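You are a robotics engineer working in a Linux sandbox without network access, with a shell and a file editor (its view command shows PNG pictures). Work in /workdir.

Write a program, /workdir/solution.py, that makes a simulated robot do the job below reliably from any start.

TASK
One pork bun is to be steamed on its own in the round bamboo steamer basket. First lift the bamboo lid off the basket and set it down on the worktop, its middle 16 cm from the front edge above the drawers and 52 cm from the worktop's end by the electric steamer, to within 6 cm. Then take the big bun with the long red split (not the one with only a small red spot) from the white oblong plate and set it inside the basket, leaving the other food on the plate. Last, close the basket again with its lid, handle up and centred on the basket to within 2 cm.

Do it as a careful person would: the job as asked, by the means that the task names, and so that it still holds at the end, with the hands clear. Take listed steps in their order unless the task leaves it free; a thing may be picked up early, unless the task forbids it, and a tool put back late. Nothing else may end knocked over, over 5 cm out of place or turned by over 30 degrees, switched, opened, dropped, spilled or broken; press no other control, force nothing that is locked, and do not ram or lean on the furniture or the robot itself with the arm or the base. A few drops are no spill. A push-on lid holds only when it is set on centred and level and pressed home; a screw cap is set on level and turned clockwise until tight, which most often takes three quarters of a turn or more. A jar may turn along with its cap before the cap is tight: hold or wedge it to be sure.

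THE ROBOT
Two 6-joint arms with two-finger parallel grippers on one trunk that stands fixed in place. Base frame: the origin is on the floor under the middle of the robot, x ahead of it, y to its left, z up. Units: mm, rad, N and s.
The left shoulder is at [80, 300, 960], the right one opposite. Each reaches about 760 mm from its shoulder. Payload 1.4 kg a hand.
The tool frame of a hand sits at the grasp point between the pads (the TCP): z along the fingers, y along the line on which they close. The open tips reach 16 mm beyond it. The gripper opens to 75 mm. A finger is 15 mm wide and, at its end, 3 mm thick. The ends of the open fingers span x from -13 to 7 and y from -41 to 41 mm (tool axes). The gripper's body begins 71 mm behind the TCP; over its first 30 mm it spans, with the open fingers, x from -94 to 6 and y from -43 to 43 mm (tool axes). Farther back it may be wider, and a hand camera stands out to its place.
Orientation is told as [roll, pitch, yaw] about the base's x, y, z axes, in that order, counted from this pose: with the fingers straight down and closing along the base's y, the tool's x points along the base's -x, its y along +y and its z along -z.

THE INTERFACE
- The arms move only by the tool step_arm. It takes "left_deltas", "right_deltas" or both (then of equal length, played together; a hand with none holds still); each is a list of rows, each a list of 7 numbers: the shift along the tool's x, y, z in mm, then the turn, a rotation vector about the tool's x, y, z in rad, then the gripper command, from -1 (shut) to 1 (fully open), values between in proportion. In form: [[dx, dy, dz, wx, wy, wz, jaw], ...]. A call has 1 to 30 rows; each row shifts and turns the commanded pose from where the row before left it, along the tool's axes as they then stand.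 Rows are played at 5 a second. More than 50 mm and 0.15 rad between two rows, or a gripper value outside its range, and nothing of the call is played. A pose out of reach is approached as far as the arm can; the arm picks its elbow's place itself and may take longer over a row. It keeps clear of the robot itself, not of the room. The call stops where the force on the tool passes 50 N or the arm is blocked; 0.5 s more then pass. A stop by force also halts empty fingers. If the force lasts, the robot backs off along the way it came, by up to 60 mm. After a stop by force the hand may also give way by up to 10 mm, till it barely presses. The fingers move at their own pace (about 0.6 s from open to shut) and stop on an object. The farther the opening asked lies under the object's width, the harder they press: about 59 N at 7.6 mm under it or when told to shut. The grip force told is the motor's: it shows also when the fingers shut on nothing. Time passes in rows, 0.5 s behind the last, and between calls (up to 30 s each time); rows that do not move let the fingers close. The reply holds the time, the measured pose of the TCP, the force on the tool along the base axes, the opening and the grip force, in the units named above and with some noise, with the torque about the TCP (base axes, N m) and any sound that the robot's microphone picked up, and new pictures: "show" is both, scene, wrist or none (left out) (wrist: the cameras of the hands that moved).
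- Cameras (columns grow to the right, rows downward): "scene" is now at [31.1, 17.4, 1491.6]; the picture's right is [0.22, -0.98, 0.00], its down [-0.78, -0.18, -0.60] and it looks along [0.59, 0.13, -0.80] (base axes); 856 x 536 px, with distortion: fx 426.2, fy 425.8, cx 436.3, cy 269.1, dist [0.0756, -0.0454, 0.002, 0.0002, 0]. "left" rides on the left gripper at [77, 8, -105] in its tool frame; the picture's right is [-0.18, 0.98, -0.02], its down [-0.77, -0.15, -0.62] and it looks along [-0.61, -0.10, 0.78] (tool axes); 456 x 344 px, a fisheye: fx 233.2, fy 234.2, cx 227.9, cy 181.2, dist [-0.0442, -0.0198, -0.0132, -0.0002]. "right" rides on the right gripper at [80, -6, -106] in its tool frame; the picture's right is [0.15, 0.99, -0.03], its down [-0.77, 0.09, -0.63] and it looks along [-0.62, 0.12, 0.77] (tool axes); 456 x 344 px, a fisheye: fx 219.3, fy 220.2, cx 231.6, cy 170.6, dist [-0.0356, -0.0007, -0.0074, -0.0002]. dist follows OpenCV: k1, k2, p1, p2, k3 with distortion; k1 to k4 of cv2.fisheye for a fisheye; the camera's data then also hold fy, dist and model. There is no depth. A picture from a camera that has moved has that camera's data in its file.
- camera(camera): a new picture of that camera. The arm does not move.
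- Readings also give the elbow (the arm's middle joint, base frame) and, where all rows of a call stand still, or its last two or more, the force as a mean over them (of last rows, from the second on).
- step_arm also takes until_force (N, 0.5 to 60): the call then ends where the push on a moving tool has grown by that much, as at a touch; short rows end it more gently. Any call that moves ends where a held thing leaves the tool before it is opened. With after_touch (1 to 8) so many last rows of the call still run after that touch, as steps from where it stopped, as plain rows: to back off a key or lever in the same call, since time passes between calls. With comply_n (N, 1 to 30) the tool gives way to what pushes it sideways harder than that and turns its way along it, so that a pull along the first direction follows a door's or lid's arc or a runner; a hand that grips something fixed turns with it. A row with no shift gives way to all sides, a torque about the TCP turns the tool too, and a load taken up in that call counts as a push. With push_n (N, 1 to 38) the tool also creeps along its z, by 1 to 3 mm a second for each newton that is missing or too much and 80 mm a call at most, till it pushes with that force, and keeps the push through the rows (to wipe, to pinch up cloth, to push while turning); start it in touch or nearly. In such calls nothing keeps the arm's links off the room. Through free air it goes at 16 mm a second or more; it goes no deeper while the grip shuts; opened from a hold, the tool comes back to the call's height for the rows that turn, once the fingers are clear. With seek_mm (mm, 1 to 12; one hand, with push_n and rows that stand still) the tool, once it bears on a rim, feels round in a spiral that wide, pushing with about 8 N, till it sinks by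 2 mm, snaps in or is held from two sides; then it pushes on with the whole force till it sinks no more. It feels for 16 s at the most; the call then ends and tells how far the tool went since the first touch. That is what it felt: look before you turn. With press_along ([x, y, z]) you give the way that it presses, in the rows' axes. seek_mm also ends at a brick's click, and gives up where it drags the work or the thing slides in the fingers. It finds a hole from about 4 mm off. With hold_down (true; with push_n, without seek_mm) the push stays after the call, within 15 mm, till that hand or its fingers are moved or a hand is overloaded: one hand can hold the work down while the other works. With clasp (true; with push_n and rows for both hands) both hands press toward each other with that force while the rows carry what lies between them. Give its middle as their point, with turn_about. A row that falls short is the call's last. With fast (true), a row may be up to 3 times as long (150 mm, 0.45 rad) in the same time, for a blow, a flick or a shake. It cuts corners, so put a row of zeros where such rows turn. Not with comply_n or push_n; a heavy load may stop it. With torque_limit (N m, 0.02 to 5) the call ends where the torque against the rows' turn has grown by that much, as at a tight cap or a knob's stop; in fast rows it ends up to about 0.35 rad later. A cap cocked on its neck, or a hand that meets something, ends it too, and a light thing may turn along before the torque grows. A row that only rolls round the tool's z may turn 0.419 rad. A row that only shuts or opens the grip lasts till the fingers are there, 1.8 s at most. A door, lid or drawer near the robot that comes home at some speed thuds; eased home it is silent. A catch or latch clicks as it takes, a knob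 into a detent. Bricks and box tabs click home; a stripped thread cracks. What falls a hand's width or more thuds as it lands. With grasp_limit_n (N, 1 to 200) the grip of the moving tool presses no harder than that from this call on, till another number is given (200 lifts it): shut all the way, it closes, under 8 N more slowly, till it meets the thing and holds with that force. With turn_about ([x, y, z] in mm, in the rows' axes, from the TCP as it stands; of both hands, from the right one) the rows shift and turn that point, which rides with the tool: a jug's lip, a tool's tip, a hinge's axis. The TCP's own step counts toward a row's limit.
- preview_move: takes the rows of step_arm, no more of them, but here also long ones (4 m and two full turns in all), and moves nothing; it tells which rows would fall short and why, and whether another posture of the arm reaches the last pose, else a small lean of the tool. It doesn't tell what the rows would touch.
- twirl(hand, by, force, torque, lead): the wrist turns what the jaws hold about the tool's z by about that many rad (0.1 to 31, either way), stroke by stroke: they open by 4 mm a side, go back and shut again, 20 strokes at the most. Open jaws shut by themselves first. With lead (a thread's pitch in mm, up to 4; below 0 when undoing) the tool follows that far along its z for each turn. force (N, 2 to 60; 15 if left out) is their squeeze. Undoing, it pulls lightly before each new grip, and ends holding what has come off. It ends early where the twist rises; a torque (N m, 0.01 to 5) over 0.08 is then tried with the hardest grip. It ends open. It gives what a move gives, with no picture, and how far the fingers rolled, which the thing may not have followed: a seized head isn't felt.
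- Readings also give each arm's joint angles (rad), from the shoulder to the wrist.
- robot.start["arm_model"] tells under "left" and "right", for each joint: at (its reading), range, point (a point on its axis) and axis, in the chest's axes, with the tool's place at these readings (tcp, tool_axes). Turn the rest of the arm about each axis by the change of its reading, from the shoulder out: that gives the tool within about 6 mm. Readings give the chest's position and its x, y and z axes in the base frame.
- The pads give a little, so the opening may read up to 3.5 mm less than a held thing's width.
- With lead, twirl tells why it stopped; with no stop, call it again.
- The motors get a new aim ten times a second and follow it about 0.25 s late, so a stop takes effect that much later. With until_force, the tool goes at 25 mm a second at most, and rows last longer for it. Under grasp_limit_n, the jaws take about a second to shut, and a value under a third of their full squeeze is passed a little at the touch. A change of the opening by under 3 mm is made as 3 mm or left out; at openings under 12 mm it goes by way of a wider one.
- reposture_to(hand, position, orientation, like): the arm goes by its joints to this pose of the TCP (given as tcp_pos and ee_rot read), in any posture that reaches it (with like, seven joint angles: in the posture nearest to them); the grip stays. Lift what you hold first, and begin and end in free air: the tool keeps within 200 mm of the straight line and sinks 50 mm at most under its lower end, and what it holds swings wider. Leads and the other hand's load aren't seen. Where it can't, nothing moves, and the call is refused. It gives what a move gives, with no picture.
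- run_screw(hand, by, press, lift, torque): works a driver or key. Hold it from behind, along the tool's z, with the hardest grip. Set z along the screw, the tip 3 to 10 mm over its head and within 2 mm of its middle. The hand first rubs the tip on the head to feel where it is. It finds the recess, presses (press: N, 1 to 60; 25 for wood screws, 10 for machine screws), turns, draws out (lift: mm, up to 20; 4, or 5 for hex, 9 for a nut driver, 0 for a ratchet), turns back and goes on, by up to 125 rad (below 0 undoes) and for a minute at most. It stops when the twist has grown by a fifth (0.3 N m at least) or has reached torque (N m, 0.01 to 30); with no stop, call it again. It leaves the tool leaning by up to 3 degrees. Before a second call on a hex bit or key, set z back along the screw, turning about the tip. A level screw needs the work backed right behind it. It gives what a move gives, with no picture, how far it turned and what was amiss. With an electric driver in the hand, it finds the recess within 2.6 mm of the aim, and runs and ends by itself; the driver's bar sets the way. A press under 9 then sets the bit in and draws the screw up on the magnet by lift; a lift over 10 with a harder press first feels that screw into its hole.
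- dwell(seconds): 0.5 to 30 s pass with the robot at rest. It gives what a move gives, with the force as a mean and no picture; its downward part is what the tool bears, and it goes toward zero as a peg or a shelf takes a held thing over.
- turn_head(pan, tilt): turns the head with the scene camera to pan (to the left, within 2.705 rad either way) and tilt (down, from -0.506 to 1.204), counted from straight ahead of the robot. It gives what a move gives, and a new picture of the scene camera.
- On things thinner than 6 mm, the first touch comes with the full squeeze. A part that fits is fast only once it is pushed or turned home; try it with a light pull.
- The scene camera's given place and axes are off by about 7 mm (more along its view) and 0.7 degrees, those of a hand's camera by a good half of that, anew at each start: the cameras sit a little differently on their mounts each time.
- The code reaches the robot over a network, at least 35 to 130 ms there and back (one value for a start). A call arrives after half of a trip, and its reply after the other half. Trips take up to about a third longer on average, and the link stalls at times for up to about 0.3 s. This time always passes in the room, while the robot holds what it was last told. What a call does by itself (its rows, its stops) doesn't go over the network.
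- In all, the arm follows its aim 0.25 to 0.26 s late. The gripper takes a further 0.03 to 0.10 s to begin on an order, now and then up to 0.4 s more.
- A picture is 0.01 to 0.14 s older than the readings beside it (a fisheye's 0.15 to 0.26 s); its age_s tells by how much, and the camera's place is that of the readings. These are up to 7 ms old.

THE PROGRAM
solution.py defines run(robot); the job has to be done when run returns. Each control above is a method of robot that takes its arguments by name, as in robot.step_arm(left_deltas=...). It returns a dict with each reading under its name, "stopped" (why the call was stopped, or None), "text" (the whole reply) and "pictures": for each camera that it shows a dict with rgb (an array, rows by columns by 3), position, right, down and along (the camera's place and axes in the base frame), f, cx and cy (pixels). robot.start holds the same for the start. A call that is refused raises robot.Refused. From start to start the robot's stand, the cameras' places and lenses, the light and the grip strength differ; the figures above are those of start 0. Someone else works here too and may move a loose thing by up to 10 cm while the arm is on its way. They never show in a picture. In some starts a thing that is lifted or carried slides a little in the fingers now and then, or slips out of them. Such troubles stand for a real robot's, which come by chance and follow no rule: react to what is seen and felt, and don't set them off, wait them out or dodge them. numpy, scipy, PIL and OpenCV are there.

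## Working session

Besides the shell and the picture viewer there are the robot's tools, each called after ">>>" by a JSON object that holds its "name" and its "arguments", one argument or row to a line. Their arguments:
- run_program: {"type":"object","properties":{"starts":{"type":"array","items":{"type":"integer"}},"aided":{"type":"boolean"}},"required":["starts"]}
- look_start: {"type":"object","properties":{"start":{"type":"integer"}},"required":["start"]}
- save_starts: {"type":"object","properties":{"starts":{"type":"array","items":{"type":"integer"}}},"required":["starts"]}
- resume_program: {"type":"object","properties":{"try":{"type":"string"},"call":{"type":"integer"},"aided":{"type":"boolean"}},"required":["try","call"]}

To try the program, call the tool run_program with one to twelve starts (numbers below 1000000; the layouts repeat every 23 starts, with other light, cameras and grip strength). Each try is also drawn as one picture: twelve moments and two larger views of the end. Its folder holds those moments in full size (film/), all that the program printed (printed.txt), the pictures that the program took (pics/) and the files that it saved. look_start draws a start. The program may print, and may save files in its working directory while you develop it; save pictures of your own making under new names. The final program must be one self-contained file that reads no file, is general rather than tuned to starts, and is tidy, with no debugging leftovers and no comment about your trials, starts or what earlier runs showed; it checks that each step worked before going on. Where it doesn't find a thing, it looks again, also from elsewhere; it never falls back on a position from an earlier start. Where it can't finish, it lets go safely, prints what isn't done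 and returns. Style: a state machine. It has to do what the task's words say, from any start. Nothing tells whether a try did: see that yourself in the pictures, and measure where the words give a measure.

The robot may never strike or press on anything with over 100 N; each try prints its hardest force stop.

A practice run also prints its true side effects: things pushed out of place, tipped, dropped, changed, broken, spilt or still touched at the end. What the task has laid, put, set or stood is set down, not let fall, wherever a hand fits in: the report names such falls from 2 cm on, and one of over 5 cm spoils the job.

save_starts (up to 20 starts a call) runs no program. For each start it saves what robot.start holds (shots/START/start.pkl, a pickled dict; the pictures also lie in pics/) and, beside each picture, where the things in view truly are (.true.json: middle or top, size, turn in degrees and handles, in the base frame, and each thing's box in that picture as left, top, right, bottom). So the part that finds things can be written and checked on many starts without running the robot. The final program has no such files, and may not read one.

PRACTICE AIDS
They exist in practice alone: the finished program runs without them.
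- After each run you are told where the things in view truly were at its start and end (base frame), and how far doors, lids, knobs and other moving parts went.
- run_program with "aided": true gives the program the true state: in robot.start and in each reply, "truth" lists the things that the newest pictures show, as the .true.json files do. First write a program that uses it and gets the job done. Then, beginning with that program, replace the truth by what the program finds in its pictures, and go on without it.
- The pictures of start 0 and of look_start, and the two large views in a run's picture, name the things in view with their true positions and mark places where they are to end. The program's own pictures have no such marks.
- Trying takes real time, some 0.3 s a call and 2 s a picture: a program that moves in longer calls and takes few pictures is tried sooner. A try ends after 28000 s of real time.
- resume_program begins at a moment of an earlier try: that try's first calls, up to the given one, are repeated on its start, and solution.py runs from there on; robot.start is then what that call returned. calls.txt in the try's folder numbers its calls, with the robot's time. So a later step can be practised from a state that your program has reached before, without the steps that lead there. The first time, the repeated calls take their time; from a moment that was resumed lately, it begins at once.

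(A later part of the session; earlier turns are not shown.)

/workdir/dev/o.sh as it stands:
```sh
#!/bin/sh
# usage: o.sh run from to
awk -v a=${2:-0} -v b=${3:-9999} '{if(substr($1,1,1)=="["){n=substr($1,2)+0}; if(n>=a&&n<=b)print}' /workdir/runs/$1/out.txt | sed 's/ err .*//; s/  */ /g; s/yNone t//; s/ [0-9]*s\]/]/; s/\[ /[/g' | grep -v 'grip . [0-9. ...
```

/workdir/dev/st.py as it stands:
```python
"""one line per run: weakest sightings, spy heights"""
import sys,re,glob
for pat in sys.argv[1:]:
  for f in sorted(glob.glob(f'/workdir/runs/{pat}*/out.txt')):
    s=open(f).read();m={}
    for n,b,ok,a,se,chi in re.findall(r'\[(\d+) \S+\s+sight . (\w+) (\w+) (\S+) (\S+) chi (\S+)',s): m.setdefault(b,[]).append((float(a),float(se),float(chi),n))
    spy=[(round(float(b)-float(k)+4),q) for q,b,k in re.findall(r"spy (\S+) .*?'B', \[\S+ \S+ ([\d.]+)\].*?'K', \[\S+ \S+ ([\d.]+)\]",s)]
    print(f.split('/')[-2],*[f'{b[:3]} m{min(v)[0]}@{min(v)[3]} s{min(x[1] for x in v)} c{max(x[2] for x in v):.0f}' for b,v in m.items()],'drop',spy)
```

>>> {"name": "run_program", "arguments": {
  "starts": [16],
  "aided": true
}}

```text
start 16: the program ran to its end; ended at 429 s after 250 calls; force stops 0; side effects: none; picture: runs/037_start16/film.png
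truly, at the start (base frame, mm): bamboo basket lid middle [452.0, 126.0, 995.0], turned -91.0 degrees; front worktop strip top [423.0, -453.0, 906.0], turned -91.0 degrees; split pork bun middle [629.0, -18.0, 929.0]; bamboo steamer middle [452.0, 126.0, 942.0], turned -91.0 degrees; steamer timer knob middle [633.0, 249.0, 979.0], turned to 0.0 degrees (shut 0.0, open 270.0); keep-warm button middle [640.0, 196.0, 961.0], slid to -0.0 (shut 0.0, open 2.0); start button middle [639.0, 161.0, 961.0], slid to -0.0 (shut 0.0, open 2.0); top middle unit pan drawer middle [532.0, -455.0, 775.0], slid to 0.0 (shut 0.0, open 475.0); top left unit drawer middle [539.0, 95.0, 776.0], slid to 0.0 (shut 0.0, open 475.0)
truly, at the end (base frame, mm): bamboo basket lid middle [439.0, 67.0, 995.0], turned -32.0 degrees; front worktop strip top [423.0, -453.0, 906.0], turned -91.0 degrees; bamboo steamer middle [436.0, 66.0, 942.0], turned -91.0 degrees; top middle unit pan drawer middle [532.0, -455.0, 775.0], slid to 0.0 (shut 0.0, open 475.0); dutch oven lid middle [706.0, -389.0, 1064.0], turned -53.0 degrees
truly, parts that move: steamer timer knob turns from 0 (shut) to 270 (open) degrees: 0 at the start, 0 to 0 on the way, 0 at the end; keep-warm button slides from 0 (shut) to 2 (open) mm: -0 at the start, -0 to -0 on the way, -0 at the end; start button slides from 0 (shut) to 2 (open) mm: -0 at the start, -0 to -0 on the way, -0 at the end; top middle unit pan drawer slides from 0 (shut) to 475 (open) mm: 0 at the start, 0 to 0 on the way, 0 at the end; top left unit drawer slides from 0 (shut) to 475 (open) mm: 0 at the start, 0 to 0 on the way, 0 at the end; right browning dial turns from 0 (shut) to 240 (open) degrees: 48 at the start, 48 to 48 on the way, 48 at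 the end; right stop button slides from 0 (shut) to 2 (open) mm: -0 at the start, -0 to -0 on the way, -0 at the end; left browning dial turns from 0 (shut) to 240 (open) degrees: 48 at the start, 48 to 48 on the way, 48 at the end
{'take_plate': 2, 'take_lid': 2, 'take_bun': 2, 'recover': 1}
place_bun: the basket is not seen where it was
Done: the split bun is in the basket and the lid is on.
```

```bash
cd /workdir && ls runs | tail -3 && dev/o.sh 037_start16 | head -120; python3 dev/st.py 037
```

```text
035_start23
036_start23
037_start16
[6] basket [165.9 -247.7 0. ] lid [166. -248.2 63.4] [-0.4 -0.7] strap -90 plate [378.4 -437.9] 2.4 bun [348.8 -393.2 6. ]
[6] truth D [162.5 -233.5 101.8] y-91.0 t0 B [340.7 -376. 35.8]  K [162.5 -233.5 48.8] y-91.0 t0
[6] TAKE_PLATE
[6] plan_plate_slide left m -30
[6] plan_plate_slide right m 23
[9] mount r [0. 0. 0.] ['0.66', '0.49']
[9] sight r CLOSED_BASKET True 0.89 0.71 chi 3.5 d [-0.8 -20.2 -19.5]
[9] plan_plate_slide right m 23
[10] grip r 26 25.7 0.1
[13] sight r PLATE True 1.00 0.63 chi 7.7 d [9.7 6.2 0.3]
[16] sight r PLATE True 0.95 0.51 chi 0.2 d [1.3 0.2 0.9]
[24] touch r None [-0.4 1.5 0.1]
[28] grip r 0 4.6 22.8
[35] grip r 19 18.8 0.1
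[40] basket [165.8 -247.7 0. ] lid [165.9 -248.1 63.4] [-0.3 -0.7] strap -90 plate [168.4 -787.9] -0.9 bun [141.5 -738.8 6. ]
[40] truth D [162.5 -233.5 101.8] y-91.0 t0 B [131.7 -720.8 35.8]  K [162.5 -233.5 48.8] y-91.0 t0 P [161.2 -769.5 23.8] y-92.0 t0
[40] TAKE_LID
[40] plan_lid_move left m 23 take m28 y-90 l50 leave m23 y-50 l50
[40] plan_lid_move right m 14 take m14 y87 l52 leave m29 y20 l52
[43] mount l [0. 0. 0.] ['0.64', '0.41']
[43] sight l CLOSED_BASKET True 0.90 0.86 chi 2.8 d [10.3 -15.6 -3.2]
[43] plan_lid_move left m 19 take m19 y-90 l50 leave m24 y-50 l50
[44] grip l 50 50.2 0.1
[47] sight l CLOSED_BASKET True 0.79 0.75 chi 8.7 d [-9.2 -11.5 -5.2]
[50] sight l CLOSED_BASKET True 0.82 0.67 chi 0.7 d [-0.2 2.2 0.2]
[57] touch l None [-0.7 0.6 -0.6]
[59] grip l 0 7.3 45.2
[64] LAY_LID
[74] touch l None [0.2 -0.9 3.6]
[80] basket [163.4 -247.5 0. ] lid [171.4 -520.5 0. ] [-0. 0.] strap -44 plate [168.5 -787.9] -0.9 bun [141.6 -739.7 6. ]
[80] truth D [163.9 -504.5 38.8] y-47.0 t0 B [131.7 -720.8 35.8]  K [159.5 -232.5 48.8] y-90.0 t0 P [161.2 -769.5 23.8] y-92.0 t0
[80] TAKE_BUN
[80] plan_bun_move left m -86 take m-86 y-50 l54 leave m14 y-26 l36
[80] plan_bun_move right m 20 take m48 y-0 l30 leave m14 y46 l36
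[83] mount r [0. 0. 0.] ['0.67', '0.53']
[83] sight r BASKET True 0.94 0.87 chi 1.4 d [-1.2 -5.1 -4. ]
[83] plan_bun_move right m 20 take m48 y-0 l30 leave m14 y46 l36
[86] mount r [0. 0. 0.] ['0.72', '0.28']
[86] sight r PLATE True 0.83 0.96 chi 4.3 d [3. -3.9 2.8]
[89] mount r [0. 0. 0.] ['0.72', '0.43']
[89] sight r PLATE True 0.83 0.86 chi 1.0 d [0. -2.2 -0.7]
[94] sight r PLATE True 0.88 0.83 chi 1.7 d [2.6 -1.1 -1.1]
[97] grip r 48 47.5 1.5
[99] PLACE_BUN
[102] grip r 44.5 43.6 1.2
[104] sight r BASKET False 0.20 0.54 chi 0.4 d [-2.1 0.8 1.8]
place_bun: the basket is not seen where it was
[104] RECOVER
[112] basket [150.8 -306.9 0. ] lid [171.5 -520.6 0. ] [-0. 0.] strap -44 plate [168.6 -788. ] -0.9 bun [137.8 -734.3 6. ]
[112] truth D [163.9 -504.5 38.8] y-47.0 t0 B [130.7 -719.8 35.8]  K [146. -292.7 48.8] y-91.0 t0 P [161.2 -769.5 23.8] y-92.0 t0
[112] TAKE_BUN
[112] plan_bun_move left m -80 take m-80 y-50 l54 leave m14 y-33 l36
[112] plan_bun_move right m 20 take m48 y0 l30 leave m14 y43 l36
[115] mount r [0.4 -1.9 2.9] ['0.66', '0.63']
[115] sight r BASKET True 0.96 0.87 chi 0.2 d [-5.3 -0.8 -0.2]
[115] plan_bun_move right m 20 take m48 y0 l30 leave m14 y43 l36
[118] sight r PLATE True 0.85 0.96 chi 1.4 d [-0.6 2. 4.6]
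[121] sight r PLATE True 0.87 0.89 chi 0.4 d [-0.4 -1.5 0.2]
[122] grip r 72 71.6 0.2
[125] sight r PLATE True 0.86 0.83 chi 2.6 d [2.2 0.8 -1.8]
[127] grip r 48 48.2 0.9
[129] PLACE_BUN
[133] sight r BASKET True 0.92 0.49 chi 1.7 d [-0.8 4.7 -4.3]
[135] grip r 44.5 44.2 1.3
[140] spy 44.2 1.4 ('B', [436.0, 68.0, 942.0]) ('K', [435.0, 67.0, 942.0])
[141] grip r 62.0 62.4 0.1
[146] basket [150.8 -306.8 0. ] lid [171.5 -520.6 0. ] [-0. 0.] strap -44 plate [168.6 -787.4] -0.9 bun True
[146] truth D [163.9 -504.5 38.8] y-47.0 t0 B [148. -290.6 44.8]  K [146. -292.7 48.8] y-91.0 t0 P [161.2 -769.5 23.8] y-92.0 t0
[146] TAKE_LID
[146] plan_lid_move left m 39 take m39 y-44 l50 leave m48 y-33 l50
[146] plan_lid_move right m 37 take m49 y-44 l50 leave m37 y43 l50
[149] mount l [0. 0. 0.] ['0.65', '0.45']
[149] sight l BASKET True 0.98 0.75 chi 6.2 d [8.3 1.6 -1.6]
[149] plan_lid_move left m 42 take m42 y-44 l50 leave m47 y-33 l50
[150] grip l 50 51.2 0.1
[153] sight l LID True 1.00 0.63 chi 0.4 d [-0. -1.8 -1.8]
[156] sight l LID True 0.99 0.85 chi 0.3 d [-0.6 -1.2 0. ]
[162] touch l None [2.4 -1.5 0.6]
[164] grip l 0 7.3 43.3
[170] SEAT_LID
[176] sight r BASKET True 0.96 1.00 chi 2.8 d [-3.3 -3.7 -2.1]
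[176] sight r BASKET True 0.96 1.00 chi 0.1 d [-0.1 -0. -0.5]
[176] watch 0.82 0.47 guess [3.2 -0.7 101.5] seen [-2.4 -1. 102.7] [-1.9 0.3] true (array([-1., 0., 94.]), 1)
[180] sight r BASKET True 0.97 0.66 chi 0.1 d [0.3 0.3 -0.4]
[180] sight r BASKET True 0.94 0.67 chi 0.0 d [-0.1 -0.1 0. ]
[180] watch 0.86 0.41 guess [0.4 1.2 83.6] seen [2.3 3.4 85.3] [-0.8 1.4] true (array([3., 3., 76.]), 2)
[183] sight r BASKET True 0.97 0.66 chi 0.0 d [0.1 0. -0.1]
[183] sight r BASKET True 0.95 0.66 chi 0.0 d [0. 0.1 -0. ]
[183] watch 1.00 0.38 guess [-0.7 -0.8 82.5] seen [-3.4 -2.9 82.4] [-1.5 1.4] true (array([0., -2., 74.]), 3)
[186] sight r BASKET True 0.95 0.66 chi 0.0 d [0. 0.1 0. ]
[186] sight r BASKET True 0.97 0.66 chi 0.0 d [-0. 0.2 -0.1]
[186] watch 0.91 0.38 guess [-0. 0.3 83.8] seen [-0.7 -0.2 81.5] [-2.5 2.4] true (array([2., 1., 75.]), 6)
[195] touch l None [1.4 -0.9 9.4]
[197] sight r BASKET True 0.97 0.62 chi 0.0 d [-0.2 -0.2 0.1]
[197] sight r BASKET True 0.96 0.62 chi 0.0 d [-0.1 -0.2 0. ]
[197] watch 1.00 0.33 guess [1.8 -1.4 72.9] seen [2.7 -1. 79. ] [5.2 -6.1] true (array([2., -3., 67.]), 8)
[201] sight r BASKET True 0.95 0.66 chi 0.0 d [0.1 0.2 -0.1]
[201] sight r BASKET True 0.96 0.66 chi 0.0 d [0.2 0. -0.1]
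[201] watch 0.91 0.36 guess [0.6 2.4 82.9] seen [2.8 3.7 80.7] [-0.7 1.7] true (array([3., 3., 70.]), 0)
[209] touch l None [1.6 -0.7 3. ]
[210] grip l 36 36.3 0.1
[217] basket [150.5 -308.1 0. ] lid [154. -307.1 63.5] [-0.2 -0.4] strap -26 plate [168.5 -787.3] -1.0 bun True
[217] truth D [150. -292.6 101.8] y-32.0 t0 K [147. -293.7 48.8] y-91.0 t0 P [161.2 -769.5 23.8] y-92.0 t0
[217] TAKE_PLATE
[217] plan_plate_slide left m -35
[217] plan_plate_slide right m 2
[220] sight r CLOSED_BASKET True 0.90 0.82 chi 0.2 d [-1.1 0.6 1.1]
[220] plan_plate_slide right m 2
[221] grip r 26 27.1 0.1
[225] sight r PLATE True 0.78 0.62 chi 4.0 d [2.3 0. 7.7]
[228] sight r PLATE True 0.76 0.52 chi 1.2 d [1.8 1.1 -0.6]
[235] touch r None [0.4 0.1 3.5]
[239] grip r 0 5.3 22.4
[245] grip r 19 19.1 0.1
[250] basket [150.4 -308. 0. ] lid [154.1 -307.1 63.5] [-0.2 -0.3] strap -26 plate [367.6 -429.7] 3.9 bun True
[250] truth D [150. -292.6 101.8] y-32.0 t0 K [147. -293.7 48.8] y-91.0 t0
Done: the split bun is in the basket and the lid is on.
037_start16 CLO m0.79@47 s0.67 c9 PLA m0.76@228 s0.51 c8 BAS m0.2@104 s0.49 c6 LID m0.99@156 s0.63 c0 drop [(4, '44.2')]
```

View /workdir/runs/037_start16/film.png

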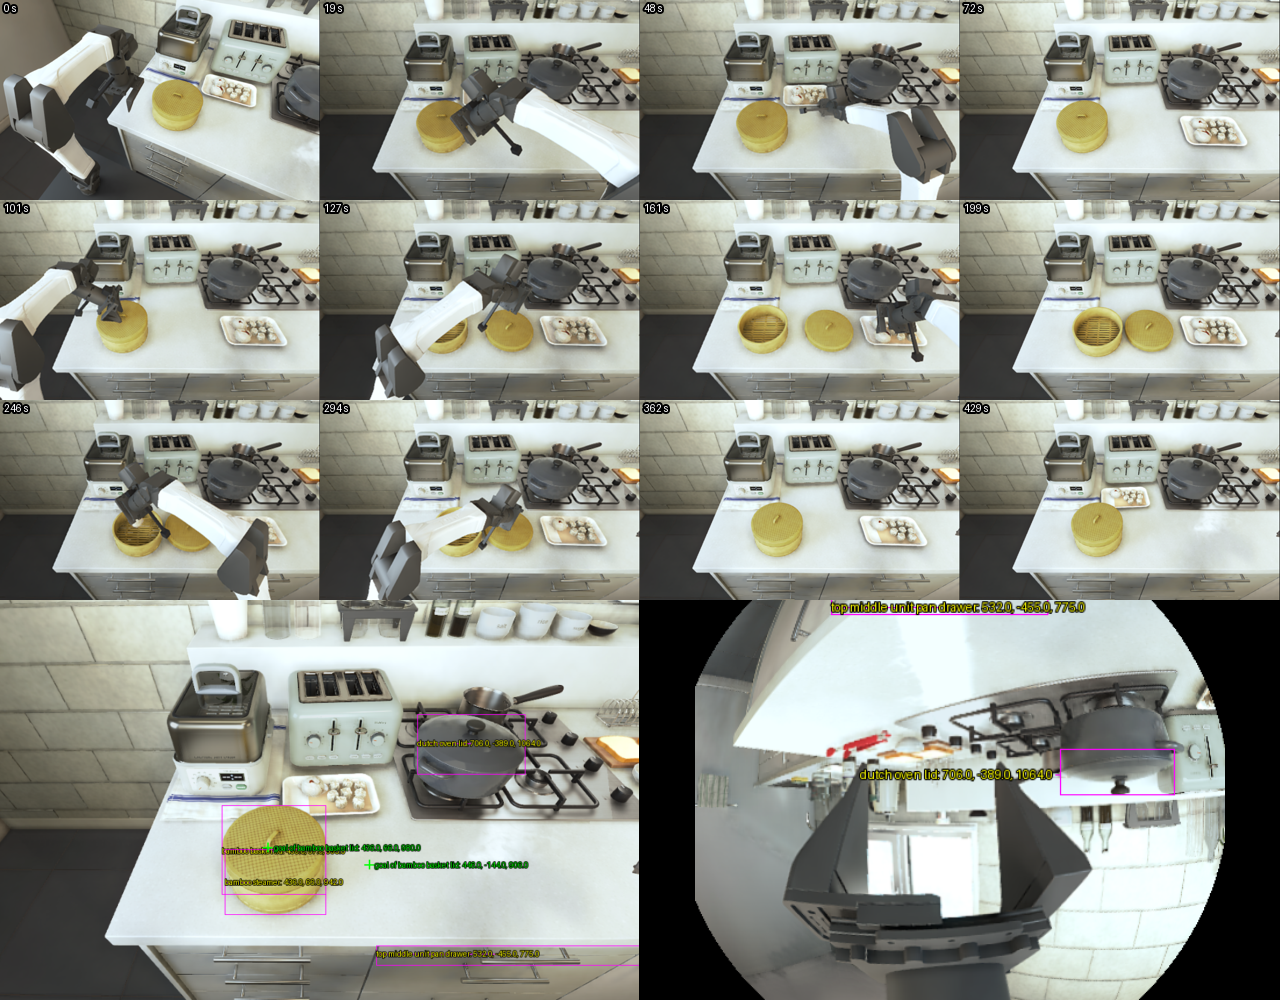

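>>> {"name": "run_program", "arguments": {
  "starts": [5,7,19,20,21,11],
  "aided": true
}}

```text
start 5: the program ran to its end; ended at 393 s after 233 calls; force stops 0; side effects: none; picture: runs/038_start5/film.png
truly, at the start (base frame, mm): bamboo basket lid middle [485.0, 83.0, 982.0], turned -88.0 degrees; front worktop strip top [484.0, -497.0, 893.0], turned -88.0 degrees; split pork bun middle [668.0, -52.0, 915.0]; bamboo steamer middle [485.0, 83.0, 928.0], turned -88.0 degrees; steamer timer knob middle [660.0, 215.0, 966.0], turned to 0.0 degrees (shut 0.0, open 270.0); shumai dumpling middle [674.0, -167.0, 910.0]; keep-warm button middle [670.0, 162.0, 948.0], slid to -0.0 (shut 0.0, open 2.0); shumai dumpling middle [672.0, -126.0, 910.0]; top middle unit pan drawer middle [594.0, -494.0, 762.0], slid to 0.0 (shut 0.0, open 475.0); start button middle [671.0, 127.0, 948.0], slid to -0.0 (shut 0.0, open 2.0); shumai dumpling middle [703.0, -174.0, 909.0]; shumai dumpling middle [704.0, -137.0, 911.0]; top left unit drawer middle [573.0, 56.0, 763.0], slid to 0.0 (shut 0.0, open 475.0); baking paper middle [702.0, -121.0, 899.0], its own corners [[643.0, -47.0, 900.0], [655.0, -202.0, 904.0], [760.0, -195.0, 902.0], [749.0, -40.0, 899.0]], 100% lying open; shumai dumpling middle [695.0, -104.0, 910.0]; oblong dumpling plate middle [703.0, -99.0, 904.0], turned -86.0 degrees
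truly, at the end (base frame, mm): bamboo basket lid middle [430.0, 166.0, 982.0], turned -128.0 degrees; front worktop strip top [484.0, -497.0, 893.0], turned -88.0 degrees; bamboo steamer middle [431.0, 164.0, 928.0], turned -89.0 degrees; top middle unit pan drawer middle [594.0, -494.0, 762.0], slid to 0.0 (shut 0.0, open 475.0)
truly, parts that move: steamer timer knob turns from 0 (shut) to 270 (open) degrees: 0 at the start, 0 to 0 on the way, 0 at the end; keep-warm button slides from 0 (shut) to 2 (open) mm: -0 at the start, -0 to -0 on the way, -0 at the end; top middle unit pan drawer slides from 0 (shut) to 475 (open) mm: 0 at the start, 0 to 0 on the way, 0 at the end; start button slides from 0 (shut) to 2 (open) mm: -0 at the start, -0 to -0 on the way, -0 at the end; top left unit drawer slides from 0 (shut) to 475 (open) mm: 0 at the start, 0 to 0 on the way, 0 at the end; right browning dial turns from 0 (shut) to 240 (open) degrees: 48 at the start, 48 to 48 on the way, 48 at the end; right stop button slides from 0 (shut) to 2 (open) mm: -0 at the start, -0 to -0 on the way, -0 at the end; left browning dial turns from 0 (shut) to 240 (open) degrees: 48 at the start, 48 to 48 on the way, 48 at the end
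{'take_plate': 2, 'take_lid': 2, 'take_bun': 2, 'recover': 1}
place_bun: the basket is not seen where it was
Done: the split bun is in the basket and the lid is on.

start 7: the program ran to its end; ended at 334 s after 211 calls; force stops 0; side effects: none; picture: runs/038_start7/film.png
truly, at the start (base frame, mm): bamboo basket lid middle [504.0, 73.0, 993.0], turned -87.0 degrees; front worktop strip top [510.0, -507.0, 904.0], turned -87.0 degrees; split pork bun middle [689.0, -60.0, 927.0]; bamboo steamer top [504.0, 73.0, 920.0], turned -87.0 degrees; bamboo steamer middle [504.0, 73.0, 939.0], turned -87.0 degrees; steamer timer knob middle [678.0, 206.0, 977.0], turned to 0.0 degrees (shut 0.0, open 270.0); top middle unit pan drawer middle [620.0, -503.0, 773.0], slid to 0.0 (shut 0.0, open 475.0); keep-warm button middle [688.0, 154.0, 959.0], slid to -0.0 (shut 0.0, open 2.0); shumai dumpling middle [696.0, -175.0, 921.0]; shumai dumpling middle [694.0, -134.0, 921.0]; start button middle [689.0, 119.0, 959.0], slid to -0.0 (shut 0.0, open 2.0); shumai dumpling middle [725.0, -182.0, 920.0]; top left unit drawer middle [593.0, 46.0, 774.0], slid to 0.0 (shut 0.0, open 475.0); shumai dumpling middle [726.0, -145.0, 922.0]; baking paper middle [724.0, -129.0, 910.0], its own corners [[664.0, -56.0, 912.0], [678.0, -210.0, 916.0], [783.0, -202.0, 914.0], [770.0, -47.0, 910.0]], 100% lying open
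truly, at the end (base frame, mm): bamboo basket lid middle [505.0, 76.0, 993.0], turned -139.0 degrees; front worktop strip top [510.0, -507.0, 904.0], turned -87.0 degrees; split pork bun middle [506.0, 77.0, 936.0]; bamboo steamer middle [504.0, 73.0, 939.0], turned -87.0 degrees; top middle unit pan drawer middle [620.0, -503.0, 773.0], slid to 0.0 (shut 0.0, open 475.0)
truly, parts that move: steamer timer knob turns from 0 (shut) to 270 (open) degrees: 0 at the start, 0 to 0 on the way, 0 at the end; top middle unit pan drawer slides from 0 (shut) to 475 (open) mm: 0 at the start, 0 to 0 on the way, 0 at the end; keep-warm button slides from 0 (shut) to 2 (open) mm: -0 at the start, -0 to -0 on the way, -0 at the end; start button slides from 0 (shut) to 2 (open) mm: -0 at the start, -0 to -0 on the way, -0 at the end; top left unit drawer slides from 0 (shut) to 475 (open) mm: 0 at the start, 0 to 0 on the way, 0 at the end; left browning dial turns from 0 (shut) to 240 (open) degrees: 48 at the start, 48 to 48 on the way, 48 at the end; left reheat button slides from 0 (shut) to 2 (open) mm: -0 at the start, -0 to -0 on the way, -0 at the end; left frozen button slides from 0 (shut) to 2 (open) mm: -0 at the start, -0 to -0 on the way, -0 at the end
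{'take_plate': 2, 'take_lid': 2, 'take_bun': 1}
Done: the split bun is in the basket and the lid is on.

start 19: the program ran to its end; ended at 352 s after 211 calls; force stops 0; side effects: none; picture: runs/038_start19/film.png
truly, at the start (base frame, mm): bamboo basket lid middle [458.0, 128.0, 989.0], turned -92.0 degrees; front worktop strip top [418.0, -451.0, 900.0], turned -92.0 degrees; split pork bun middle [632.0, -19.0, 923.0]; bamboo steamer middle [458.0, 128.0, 935.0], turned -92.0 degrees; steamer timer knob middle [642.0, 248.0, 973.0], turned to 0.0 degrees (shut 0.0, open 270.0); keep-warm button middle [648.0, 195.0, 955.0], slid to -0.0 (shut 0.0, open 2.0); start button middle [647.0, 160.0, 955.0], slid to -0.0 (shut 0.0, open 2.0); top middle unit pan drawer middle [528.0, -455.0, 769.0], slid to 0.0 (shut 0.0, open 475.0); top left unit drawer middle [545.0, 95.0, 770.0], slid to 0.0 (shut 0.0, open 475.0)
truly, at the end (base frame, mm): bamboo basket lid middle [460.0, 128.0, 989.0], turned -23.0 degrees; front worktop strip top [418.0, -451.0, 900.0], turned -92.0 degrees; bamboo steamer middle [458.0, 128.0, 935.0], turned -92.0 degrees; top middle unit pan drawer middle [528.0, -455.0, 769.0], slid to 0.0 (shut 0.0, open 475.0); dutch oven lid middle [703.0, -392.0, 1057.0], turned -54.0 degrees; dutch oven middle [703.0, -392.0, 991.0], turned -54.0 degrees
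truly, parts that move: steamer timer knob turns from 0 (shut) to 270 (open) degrees: 0 at the start, 0 to 0 on the way, 0 at the end; keep-warm button slides from 0 (shut) to 2 (open) mm: -0 at the start, -0 to -0 on the way, -0 at the end; start button slides from 0 (shut) to 2 (open) mm: -0 at the start, -0 to -0 on the way, -0 at the end; top middle unit pan drawer slides from 0 (shut) to 475 (open) mm: 0 at the start, 0 to 0 on the way, 0 at the end; top left unit drawer slides from 0 (shut) to 475 (open) mm: 0 at the start, 0 to 0 on the way, 0 at the end; left browning dial turns from 0 (shut) to 240 (open) degrees: 48 at the start, 48 to 48 on the way, 48 at the end; left stop button slides from 0 (shut) to 2 (open) mm: -0 at the start, -0 to -0 on the way, -0 at the end; right browning dial turns from 0 (shut) to 240 (open) degrees: 48 at the start, 48 to 48 on the way, 48 at the end
{'take_plate': 2, 'take_lid': 2, 'take_bun': 1}
Done: the split bun is in the basket and the lid is on.

start 20: the program ran to its end; ended at 329 s after 203 calls; force stops 0; side effects: none; picture: runs/038_start20/film.png
truly, at the start (base frame, mm): bamboo basket lid middle [462.0, 99.0, 996.0], turned -86.0 degrees; front worktop strip top [477.0, -482.0, 907.0], turned -86.0 degrees; split pork bun middle [649.0, -32.0, 929.0]; bamboo steamer middle [462.0, 99.0, 942.0], turned -86.0 degrees; steamer timer knob middle [634.0, 235.0, 980.0], turned to 0.0 degrees (shut 0.0, open 270.0); keep-warm button middle [645.0, 183.0, 962.0], slid to -0.0 (shut 0.0, open 2.0); start button middle [647.0, 148.0, 962.0], slid to -0.0 (shut 0.0, open 2.0); top left unit drawer middle [552.0, 73.0, 777.0], slid to 0.0 (shut 0.0, open 475.0); top middle unit pan drawer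 middle [587.0, -475.0, 776.0], slid to 0.0 (shut 0.0, open 475.0)
truly, at the end (base frame, mm): bamboo basket lid middle [464.0, 102.0, 996.0], turned -134.0 degrees; front worktop strip top [477.0, -482.0, 907.0], turned -86.0 degrees; bamboo steamer middle [462.0, 99.0, 942.0], turned -86.0 degrees; top middle unit pan drawer middle [587.0, -475.0, 776.0], slid to 0.0 (shut 0.0, open 475.0)
truly, parts that move: steamer timer knob turns from 0 (shut) to 270 (open) degrees: 0 at the start, 0 to 0 on the way, 0 at the end; keep-warm button slides from 0 (shut) to 2 (open) mm: -0 at the start, -0 to -0 on the way, -0 at the end; start button slides from 0 (shut) to 2 (open) mm: -0 at the start, -0 to -0 on the way, -0 at the end; top left unit drawer slides from 0 (shut) to 475 (open) mm: 0 at the start, 0 to 0 on the way, 0 at the end; top middle unit pan drawer slides from 0 (shut) to 475 (open) mm: 0 at the start, 0 to 0 on the way, 0 at the end; left browning dial turns from 0 (shut) to 240 (open) degrees: 48 at the start, 48 to 48 on the way, 48 at the end; right stop button slides from 0 (shut) to 2 (open) mm: -0 at the start, -0 to -0 on the way, -0 at the end; left reheat button slides from 0 (shut) to 2 (open) mm: -0 at the start, -0 to -0 on the way, -0 at the end
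{'take_plate': 2, 'take_lid': 2, 'take_bun': 1}
Done: the split bun is in the basket and the lid is on.

start 21: the program ran to its end; ended at 352 s after 209 calls; force stops 0; side effects: none; picture: runs/038_start21/film.png
truly, at the start (base frame, mm): bamboo basket lid middle [472.0, 132.0, 984.0], turned -86.0 degrees; front worktop strip top [493.0, -448.0, 895.0], turned -86.0 degrees; split pork bun middle [661.0, 3.0, 918.0]; bamboo steamer middle [472.0, 132.0, 931.0], turned -86.0 degrees; top middle unit pan drawer middle [603.0, -441.0, 765.0], slid to 0.0 (shut 0.0, open 475.0); shumai dumpling middle [671.0, -111.0, 913.0]; shumai dumpling middle [667.0, -70.0, 913.0]; shumai dumpling middle [699.0, -117.0, 912.0]
truly, at the end (base frame, mm): bamboo basket lid middle [473.0, 130.0, 984.0], turned -21.0 degrees; front worktop strip top [493.0, -448.0, 895.0], turned -86.0 degrees; bamboo steamer middle [472.0, 132.0, 931.0], turned -86.0 degrees
truly, parts that move: top middle unit pan drawer slides from 0 (shut) to 475 (open) mm: 0 at the start, 0 to 0 on the way, 0 at the end; start button slides from 0 (shut) to 2 (open) mm: -0 at the start, -0 to -0 on the way, -0 at the end; keep-warm button slides from 0 (shut) to 2 (open) mm: -0 at the start, -0 to -0 on the way, -0 at the end; top left unit drawer slides from 0 (shut) to 475 (open) mm: 0 at the start, 0 to 0 on the way, 0 at the end; steamer timer knob turns from 0 (shut) to 270 (open) degrees: 0 at the start, 0 to 0 on the way, 0 at the end; right browning dial turns from 0 (shut) to 240 (open) degrees: 48 at the start, 48 to 48 on the way, 48 at the end; right stop button slides from 0 (shut) to 2 (open) mm: -0 at the start, -0 to -0 on the way, -0 at the end;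 left browning dial turns from 0 (shut) to 240 (open) degrees: 48 at the start, 48 to 48 on the way, 48 at the end
{'take_plate': 2, 'take_lid': 2, 'take_bun': 1}
Done: the split bun is in the basket and the lid is on.

start 11: the program ran to its end; ended at 442 s after 270 calls; force stops 0; side effects: none; picture: runs/038_start11/film.png
truly, at the start (base frame, mm): bamboo basket lid middle [558.0, 210.0, 998.0], turned -92.0 degrees; split pork bun middle [730.0, 61.0, 931.0]; bamboo steamer top [558.0, 210.0, 925.0], turned -92.0 degrees; bamboo steamer middle [558.0, 210.0, 945.0], turned -92.0 degrees; top middle unit pan drawer middle [623.0, -374.0, 778.0], slid to 0.0 (shut 0.0, open 475.0); top left unit drawer middle [644.0, 176.0, 779.0], slid to 0.0 (shut 0.0, open 475.0); second left unit drawer middle [644.0, 176.0, 637.0], slid to 0.0 (shut 0.0, open 475.0); steamer timer knob middle [743.0, 328.0, 982.0], turned to 0.0 degrees (shut 0.0, open 270.0)
truly, at the end (base frame, mm): bamboo basket lid middle [518.0, 289.0, 998.0], turned -2.0 degrees; front worktop strip top [513.0, -369.0, 909.0], turned -92.0 degrees; bamboo steamer middle [518.0, 290.0, 945.0], turned -91.0 degrees
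truly, parts that move: top middle unit pan drawer slides from 0 (shut) to 475 (open) mm: 0 at the start, 0 to 0 on the way, 0 at the end; top left unit drawer slides from 0 (shut) to 475 (open) mm: 0 at the start, 0 to 0 on the way, 0 at the end; second left unit drawer slides from 0 (shut) to 475 (open) mm: 0 at the start, 0 to 0 on the way, 0 at the end; steamer timer knob turns from 0 (shut) to 270 (open) degrees: 0 at the start, 0 to 0 on the way, 0 at the end; keep-warm button slides from 0 (shut) to 2 (open) mm: -0 at the start, -0 to -0 on the way, -0 at the end; start button slides from 0 (shut) to 2 (open) mm: -0 at the start, -0 to -0 on the way, -0 at the end; left browning dial turns from 0 (shut) to 240 (open) degrees: 48 at the start, 48 to 48 on the way, 48 at the end; left stop button slides from 0 (shut) to 2 (open) mm: -0 at the start, -0 to -0 on the way, -0 at the end
{'take_plate': 2, 'take_lid': 2, 'take_bun': 3, 'recover': 1}
place_bun: the basket is not seen where it was
Done: the split bun is in the basket and the lid is on.
```

```bash
cd /workdir && python3 dev/st.py 038; for s in 5 7 19 20 21 11; do echo "== $s"; dev/o.sh 038_start$s | grep -E 'touch|!!|settle|spy|truth' | cut -c1-150; done
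```

```text
038_start11 CLO m0.9@51 s0.52 c2 PLA m0.57@244 s0.53 c5 BAS m0.08@142 s0.42 c2 LID m0.95@127 s0.58 c3 drop [(21, '47.9'), (5, '43.8')]
038_start19 CLO m0.9@179 s0.57 c3 PLA m0.77@94 s0.53 c15 BAS m0.84@102 s0.53 c2 LID m0.97@125 s0.58 c2 drop [(8, '47.8')]
038_start20 CLO m0.87@55 s0.7 c5 PLA m0.87@181 s0.68 c4 BAS m0.89@109 s0.62 c2 LID m1.0@127 s0.8 c2 drop [(6, '47.9')]
038_start21 CLO m0.92@51 s0.62 c2 PLA m0.7@103 s0.6 c6 BAS m0.92@112 s0.64 c3 LID m0.94@130 s0.72 c2 drop [(3, '47.6')]
038_start5 CLO m0.87@54 s0.65 c1 PLA m0.81@210 s0.58 c5 BAS m0.12@108 s0.56 c5 LID m0.98@158 s0.57 c1 drop [(4, '47.7')]
038_start7 CLO m0.85@51 s0.57 c1 PLA m0.72@184 s0.51 c7 BAS m0.87@151 s0.51 c3 LID m1.0@124 s0.55 c1 drop [(5, '47.8')]
== 5
[8] truth D [163.8 -246.3 91.4] y-88.0 t0 B [340.8 -389.1 24.4]  K [163.8 -246.3 37.4] y-88.0 t0
[26] touch r None [0.3 0.7 0.5]
[44] truth D [163.8 -246.3 91.4] y-88.0 t0 B [129.8 -727.3 24.4]  K [163.8 -246.3 37.4] y-88.0 t0 P [160.7 -776.7 13.4] y-88.0 t0
[63] touch r None [2.2 0.9 2.7]
[79] touch r None [1.5 0.5 1.1]
[85] truth D [158.9 -519.3 27.4] y-166.0 t0 B [129.8 -727.3 24.4]  K [162.8 -246.2 37.4] y-89.0 t0 P [160.7 -776.7 13.4] y-88.0 t0
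[116] truth D [158.9 -519.3 27.4] y-166.0 t0 B [127.9 -726.2 25.4]  K [114.4 -163.1 37.4] y-89.0 t0 P [160.7 -776.7 13.4] y-88.0 t0
[142] spy 47.7 0.8 ('B', [429.0, 163.0, 928.0]) ('K', [432.0, 164.0, 928.0])
[148] truth D [158.9 -519.3 27.4] y-166.0 t0 B [111.4 -163.9 34.4]  K [114.4 -163.1 37.4] y-89.0 t0 P [160.7 -776.7 13.4] y-88.0 t0
[171] touch r None [2.2 1.4 -0.5]
[192] touch r None [0.7 0.9 0.2]
[200] truth D [112.5 -161. 91.4] y-128.0 t0 K [113.4 -163. 37.4] y-89.0 t0 P [160.7 -776.7 13.4] y-88.0 t0
[216] touch r None [0.7 0.6 2.6]
[233] truth D [112.5 -161. 91.4] y-128.0 t0 K [113.4 -163. 37.4] y-89.0 t0
== 7
[8] truth D [165.5 -247.8 85.1] y-87.0 t0 B [344.5 -388.8 19.1]  K [165.5 -247.8 31.1] y-87.0 t0
[25] touch r None [1.1 0.5 -1.5]
[41] truth D [165.5 -247.8 85.1] y-87.0 t0 B [136.7 -725. 19.1]  K [165.5 -247.8 31.1] y-87.0 t0 P [167.6 -773.4 6.1] y-88.0 t0
[58] touch r None [1.1 -1.1 0.9]
[75] touch r None [1. 0.1 -1.3]
[81] truth D [162.8 -517. 21.1] y-166.0 t0 B [136.7 -725. 19.1]  K [164.5 -247.8 31.1] y-87.0 t0 P [167.6 -773.4 6.1] y-88.0 t0
[111] spy 47.8 1.5 ('B', [505.0, 76.0, 940.0]) ('K', [503.0, 73.0, 939.0])
[117] truth D [162.8 -517. 21.1] y-166.0 t0 B [167.7 -243.9 28.1]  K [164.5 -247.8 31.1] y-87.0 t0 P [167.6 -773.4 6.1] y-88.0 t0
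[140] touch r None [3.4 0.6 0.3]
[166] touch r None [0.3 2.3 3.7]
[174] truth D [166.6 -244.9 85.1] y-139.0 t0 B [167.7 -243.9 28.1]  K [165.5 -247.8 31.1] y-87.0 t0 P [167.6 -773.4 6.1] y-88.0 t0
[193] touch r None [1.2 0.3 -2.6]
[211] truth D [166.6 -244.9 85.1] y-139.0 t0 B [167.7 -243.9 28.1]  K [165.5 -247.8 31.1] y-87.0 t0
== 19
[6] truth D [163.7 -240.9 88.6] y-92.0 t0 B [344. -380.2 22.6]  K [163.7 -240.9 34.6] y-92.0 t0
[25] touch r None [0.7 1. -4.2]
[41] truth D [163.7 -240.9 88.6] y-92.0 t0 B [123.4 -716.1 22.6]  K [163.7 -240.9 34.6] y-92.0 t0 P [157.5 -763.7 10.6] y-90.0 t0
[57] touch l None [0.7 -1.1 -1. ]
[73] touch l None [1.4 -0.6 4.6]
[79] truth D [163.6 -513.2 24.6] y-49.0 t0 B [123.4 -716.1 22.6]  K [163.7 -240.9 34.6] y-92.0 t0 P [157.5 -763.7 10.6] y-90.0 t0
[109] spy 47.8 0.9 ('B', [458.0, 130.0, 939.0]) ('K', [458.0, 128.0, 935.0])
[115] truth D [163.6 -513.2 24.6] y-49.0 t0 B [164.6 -237.9 31.6]  K [163.7 -240.9 34.6] y-92.0 t0 P [157.5 -763.7 10.6] y-90.0 t0
[132] touch l None [1.7 -2. -0.5]
[168] touch l None [1.3 0. 1.8]
[176] truth D [165.7 -240.9 88.6] y-23.0 t0 B [164.6 -237.9 31.6]  K [163.7 -240.9 34.6] y-92.0 t0 P [157.5 -763.7 10.6] y-90.0 t0
[195] touch r None [0.1 0.1 -5.4]
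[211] truth D [165.7 -240.9 88.6] y-23.0 t0 K [163.7 -240.9 34.6] y-92.0 t0
== 20
[6] truth D [165.1 -261.7 99.4] y-86.0 t0 B [343.8 -403.8 32.4]  K [165.1 -261.7 45.4] y-86.0 t0
[28] touch r None [0.9 0.3 -0.9]
[45] truth D [165.1 -261.7 99.4] y-86.0 t0 B [141.7 -742.1 32.4]  K [165.1 -261.7 45.4] y-86.0 t0 P [173.9 -790.2 21.4] y-86.0 t0
[61] settle r [-0.2 -1. -2.9] slack 22
[67] touch r None [1. 0.8 1.4]
[81] touch r None [1. -0.3 -0.6]
[87] truth D [163.9 -527.1 35.4] y-161.0 t0 B [141.7 -742.1 32.4]  K [165.1 -261.7 45.4] y-86.0 t0 P [173.9 -790.2 21.4] y-86.0 t0
[114] spy 47.9 0.9 ('B', [469.0, 101.0, 944.0]) ('K', [462.0, 99.0, 942.0])
[120] truth D [163.9 -527.1 35.4] y-161.0 t0 B [172.4 -257.1 42.4]  K [165.1 -261.7 45.4] y-86.0 t0 P [173.9 -790.2 21.4] y-86.0 t0
[142] touch r None [2.1 0.7 1.2]
[163] touch r None [1.1 0.6 2. ]
[171] truth D [167.3 -258.8 99.4] y-134.0 t0 K [165.1 -261.7 45.4] y-86.0 t0 P [173.9 -790.2 21.4] y-86.0 t0
[187] touch r None [-0.5 0.5 -0.1]
[203] truth D [167.3 -258.8 99.4] y-134.0 t0 K [165.1 -261.7 45.4] y-86.0 t0
== 21
[7] truth D [152.2 -248.7 92.9] y-86.0 t0 B [329.2 -393.7 26.9]  K [152.2 -248.7 39.9] y-86.0 t0
[25] touch r None [0.6 -0.6 1.4]
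[44] truth D [152.2 -248.7 92.9] y-86.0 t0 B [120.3 -727.7 26.9]  K [152.2 -248.7 39.9] y-86.0 t0 P [151.1 -776.6 14.9] y-85.0 t0
[61] touch l None [2.8 -0.8 1.2]
[74] settle l [-1.6 1.6 -2.6] slack 50
[80] touch l None [-0.2 -1.1 6.4]
[86] truth D [151.9 -515.7 29.9] y-45.0 t0 B [120.3 -727.7 26.9]  K [152.2 -248.7 39.9] y-86.0 t0 P [151.1 -776.6 14.9] y-85.0 t0
[117] spy 47.6 1.1 ('B', [471.0, 137.0, 930.0]) ('K', [472.0, 132.0, 931.0])
[123] truth D [151.9 -515.7 29.9] y-45.0 t0 B [152.7 -242.7 36.9]  K [152.2 -248.7 39.9] y-86.0 t0 P [151.1 -776.6 14.9] y-85.0 t0
[142] touch l None [0.4 -0.4 0.3]
[167] touch l None [1.1 -1.4 2. ]
[175] truth D [153. -250.8 92.9] y-21.0 t0 B [152.7 -242.7 36.9]  K [152.2 -248.7 39.9] y-86.0 t0 P [151.1 -776.6 14.9] y-85.0 t0
[192] touch r None [0.9 0.4 -2.3]
[209] truth D [153. -250.8 92.9] y-21.0 t0 K [152.2 -248.7 39.9] y-86.0 t0
== 11
[8] truth D [158.4 -240.7 91.9] y-92.0 t0 B [335.5 -383.6 24.9]  K [158.4 -240.7 38.9] y-92.0 t0
[26] touch r None [1. 0.2 1.2]
[44] truth D [158.4 -240.7 91.9] y-92.0 t0 B [114.2 -722.5 25.9]  K [158.4 -240.7 38.9] y-92.0 t0 P [146.9 -771.4 13.9] y-92.0 t0
[62] touch l None [-0.6 -1.7 0.9]
[78] touch l None [1.1 0.2 6. ]
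[84] truth D [151. -515.1 28.9] y-37.0 t0 B [114.2 -722.5 25.9]  K [158.4 -240.7 38.9] y-91.0 t0 P [146.9 -771.4 13.9] y-92.0 t0
[112] spy 47.9 1.2 ('B', [491.0, -23.0, 962.0]) ('K', [558.0, 210.0, 945.0])
[118] truth D [152. -515.1 28.9] y-37.0 t0 B [99.5 -474.9 54.9]  K [158.4 -240.7 38.9] y-91.0 t0 P [146.9 -771.4 13.9] y-92.0 t0
[150] truth D [152. -515.1 28.9] y-37.0 t0 B [101.4 -471.8 54.9]  K [115.6 -162.1 38.9] y-91.0 t0 P [146.9 -771.4 13.9] y-92.0 t0
[178] spy 43.8 1.6 ('B', [519.0, 290.0, 946.0]) ('K', [518.0, 290.0, 945.0])
[184] truth D [152. -515.1 28.9] y-37.0 t0 B [120.6 -163. 34.9]  K [115.6 -162.1 38.9] y-91.0 t0 P [146.9 -771.4 13.9] y-92.0 t0
[205] touch l None [2.9 -2. 0.9]
[228] touch l None [1.6 0.2 1.3]
[236] truth D [115.7 -163.1 91.9] y-2.0 t0 B [120.6 -163. 34.9]  K [115.6 -162.1 38.9] y-91.0 t0 P [146.9 -771.4 13.9] y-92.0 t0
[254] touch r None [1.6 -0.5 -3.1]
[270] truth D [115.7 -163.1 91.9] y-2.0 t0 K [115.6 -162.1 38.9] y-91.0 t0
```

```bash
cd /workdir && awk 'length>120{print FILENAME":"FNR": "length}' src/*.py; python3 - <<'E'
import ast,re,collections
s=open('dev/sol.py').read()
t=ast.parse(s)
names=collections.Counter(re.findall(r'[A-Za-z_]\w*',s))
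for n in ast.walk(t):
    if isinstance(n,(ast.FunctionDef,ast.ClassDef)) and names[n.name]<2: print('unused def',n.name)
    if isinstance(n,ast.Name) and isinstance(n.ctx,ast.Store) and names[n.id]<2: print('unused name',n.id,n.lineno)
    if isinstance(n,ast.FunctionDef):
        loads={x.id for x in ast.walk(n) if isinstance(x,ast.Name) and isinstance(x.ctx,ast.Load)}
        for a in n.args.args:
            if a.arg not in loads and a.arg!='self': print('unused arg',n.name,a.arg)
        for x in ast.walk(n):
            if isinstance(x,ast.Name) and isinstance(x.ctx,ast.Store) and x.id not in loads and x.id!='_': print('unused local',n.name,x.id)
st={x.attr for x in ast.walk(t) if isinstance(x,ast.Attribute) and isinstance(x.ctx,ast.Store)}
ld={x.attr for x in ast.walk(t) if isinstance(x,ast.Attribute) and isinstance(x.ctx,ast.Load)}
print('attrs never read',st-ld)
for n in ast.walk(t):
    if isinstance(n,ast.Call) and getattr(n.func,'id','')=='Plan':
        for k in n.keywords:
            if k.arg not in ld: print('plan detail unused',k.arg)
E
```

```text
src/b_vision.py:80: 122
src/b_vision.py:213: 122
src/b_vision.py:226: 128
src/b_vision.py:317: 138
src/b_vision.py:320: 121
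src/b_vision.py:332: 128
src/b_vision.py:333: 124
src/c_arm.py:89: 122
src/c_arm.py:98: 121
src/c_arm.py:212: 127
src/c_arm.py:247: 122
src/d_plan.py:61: 123
src/d_plan.py:89: 121
src/d_plan.py:128: 123
src/e_job.py:336: 146
unused def __matmul__
unused def __add__
attrs never read set()
```

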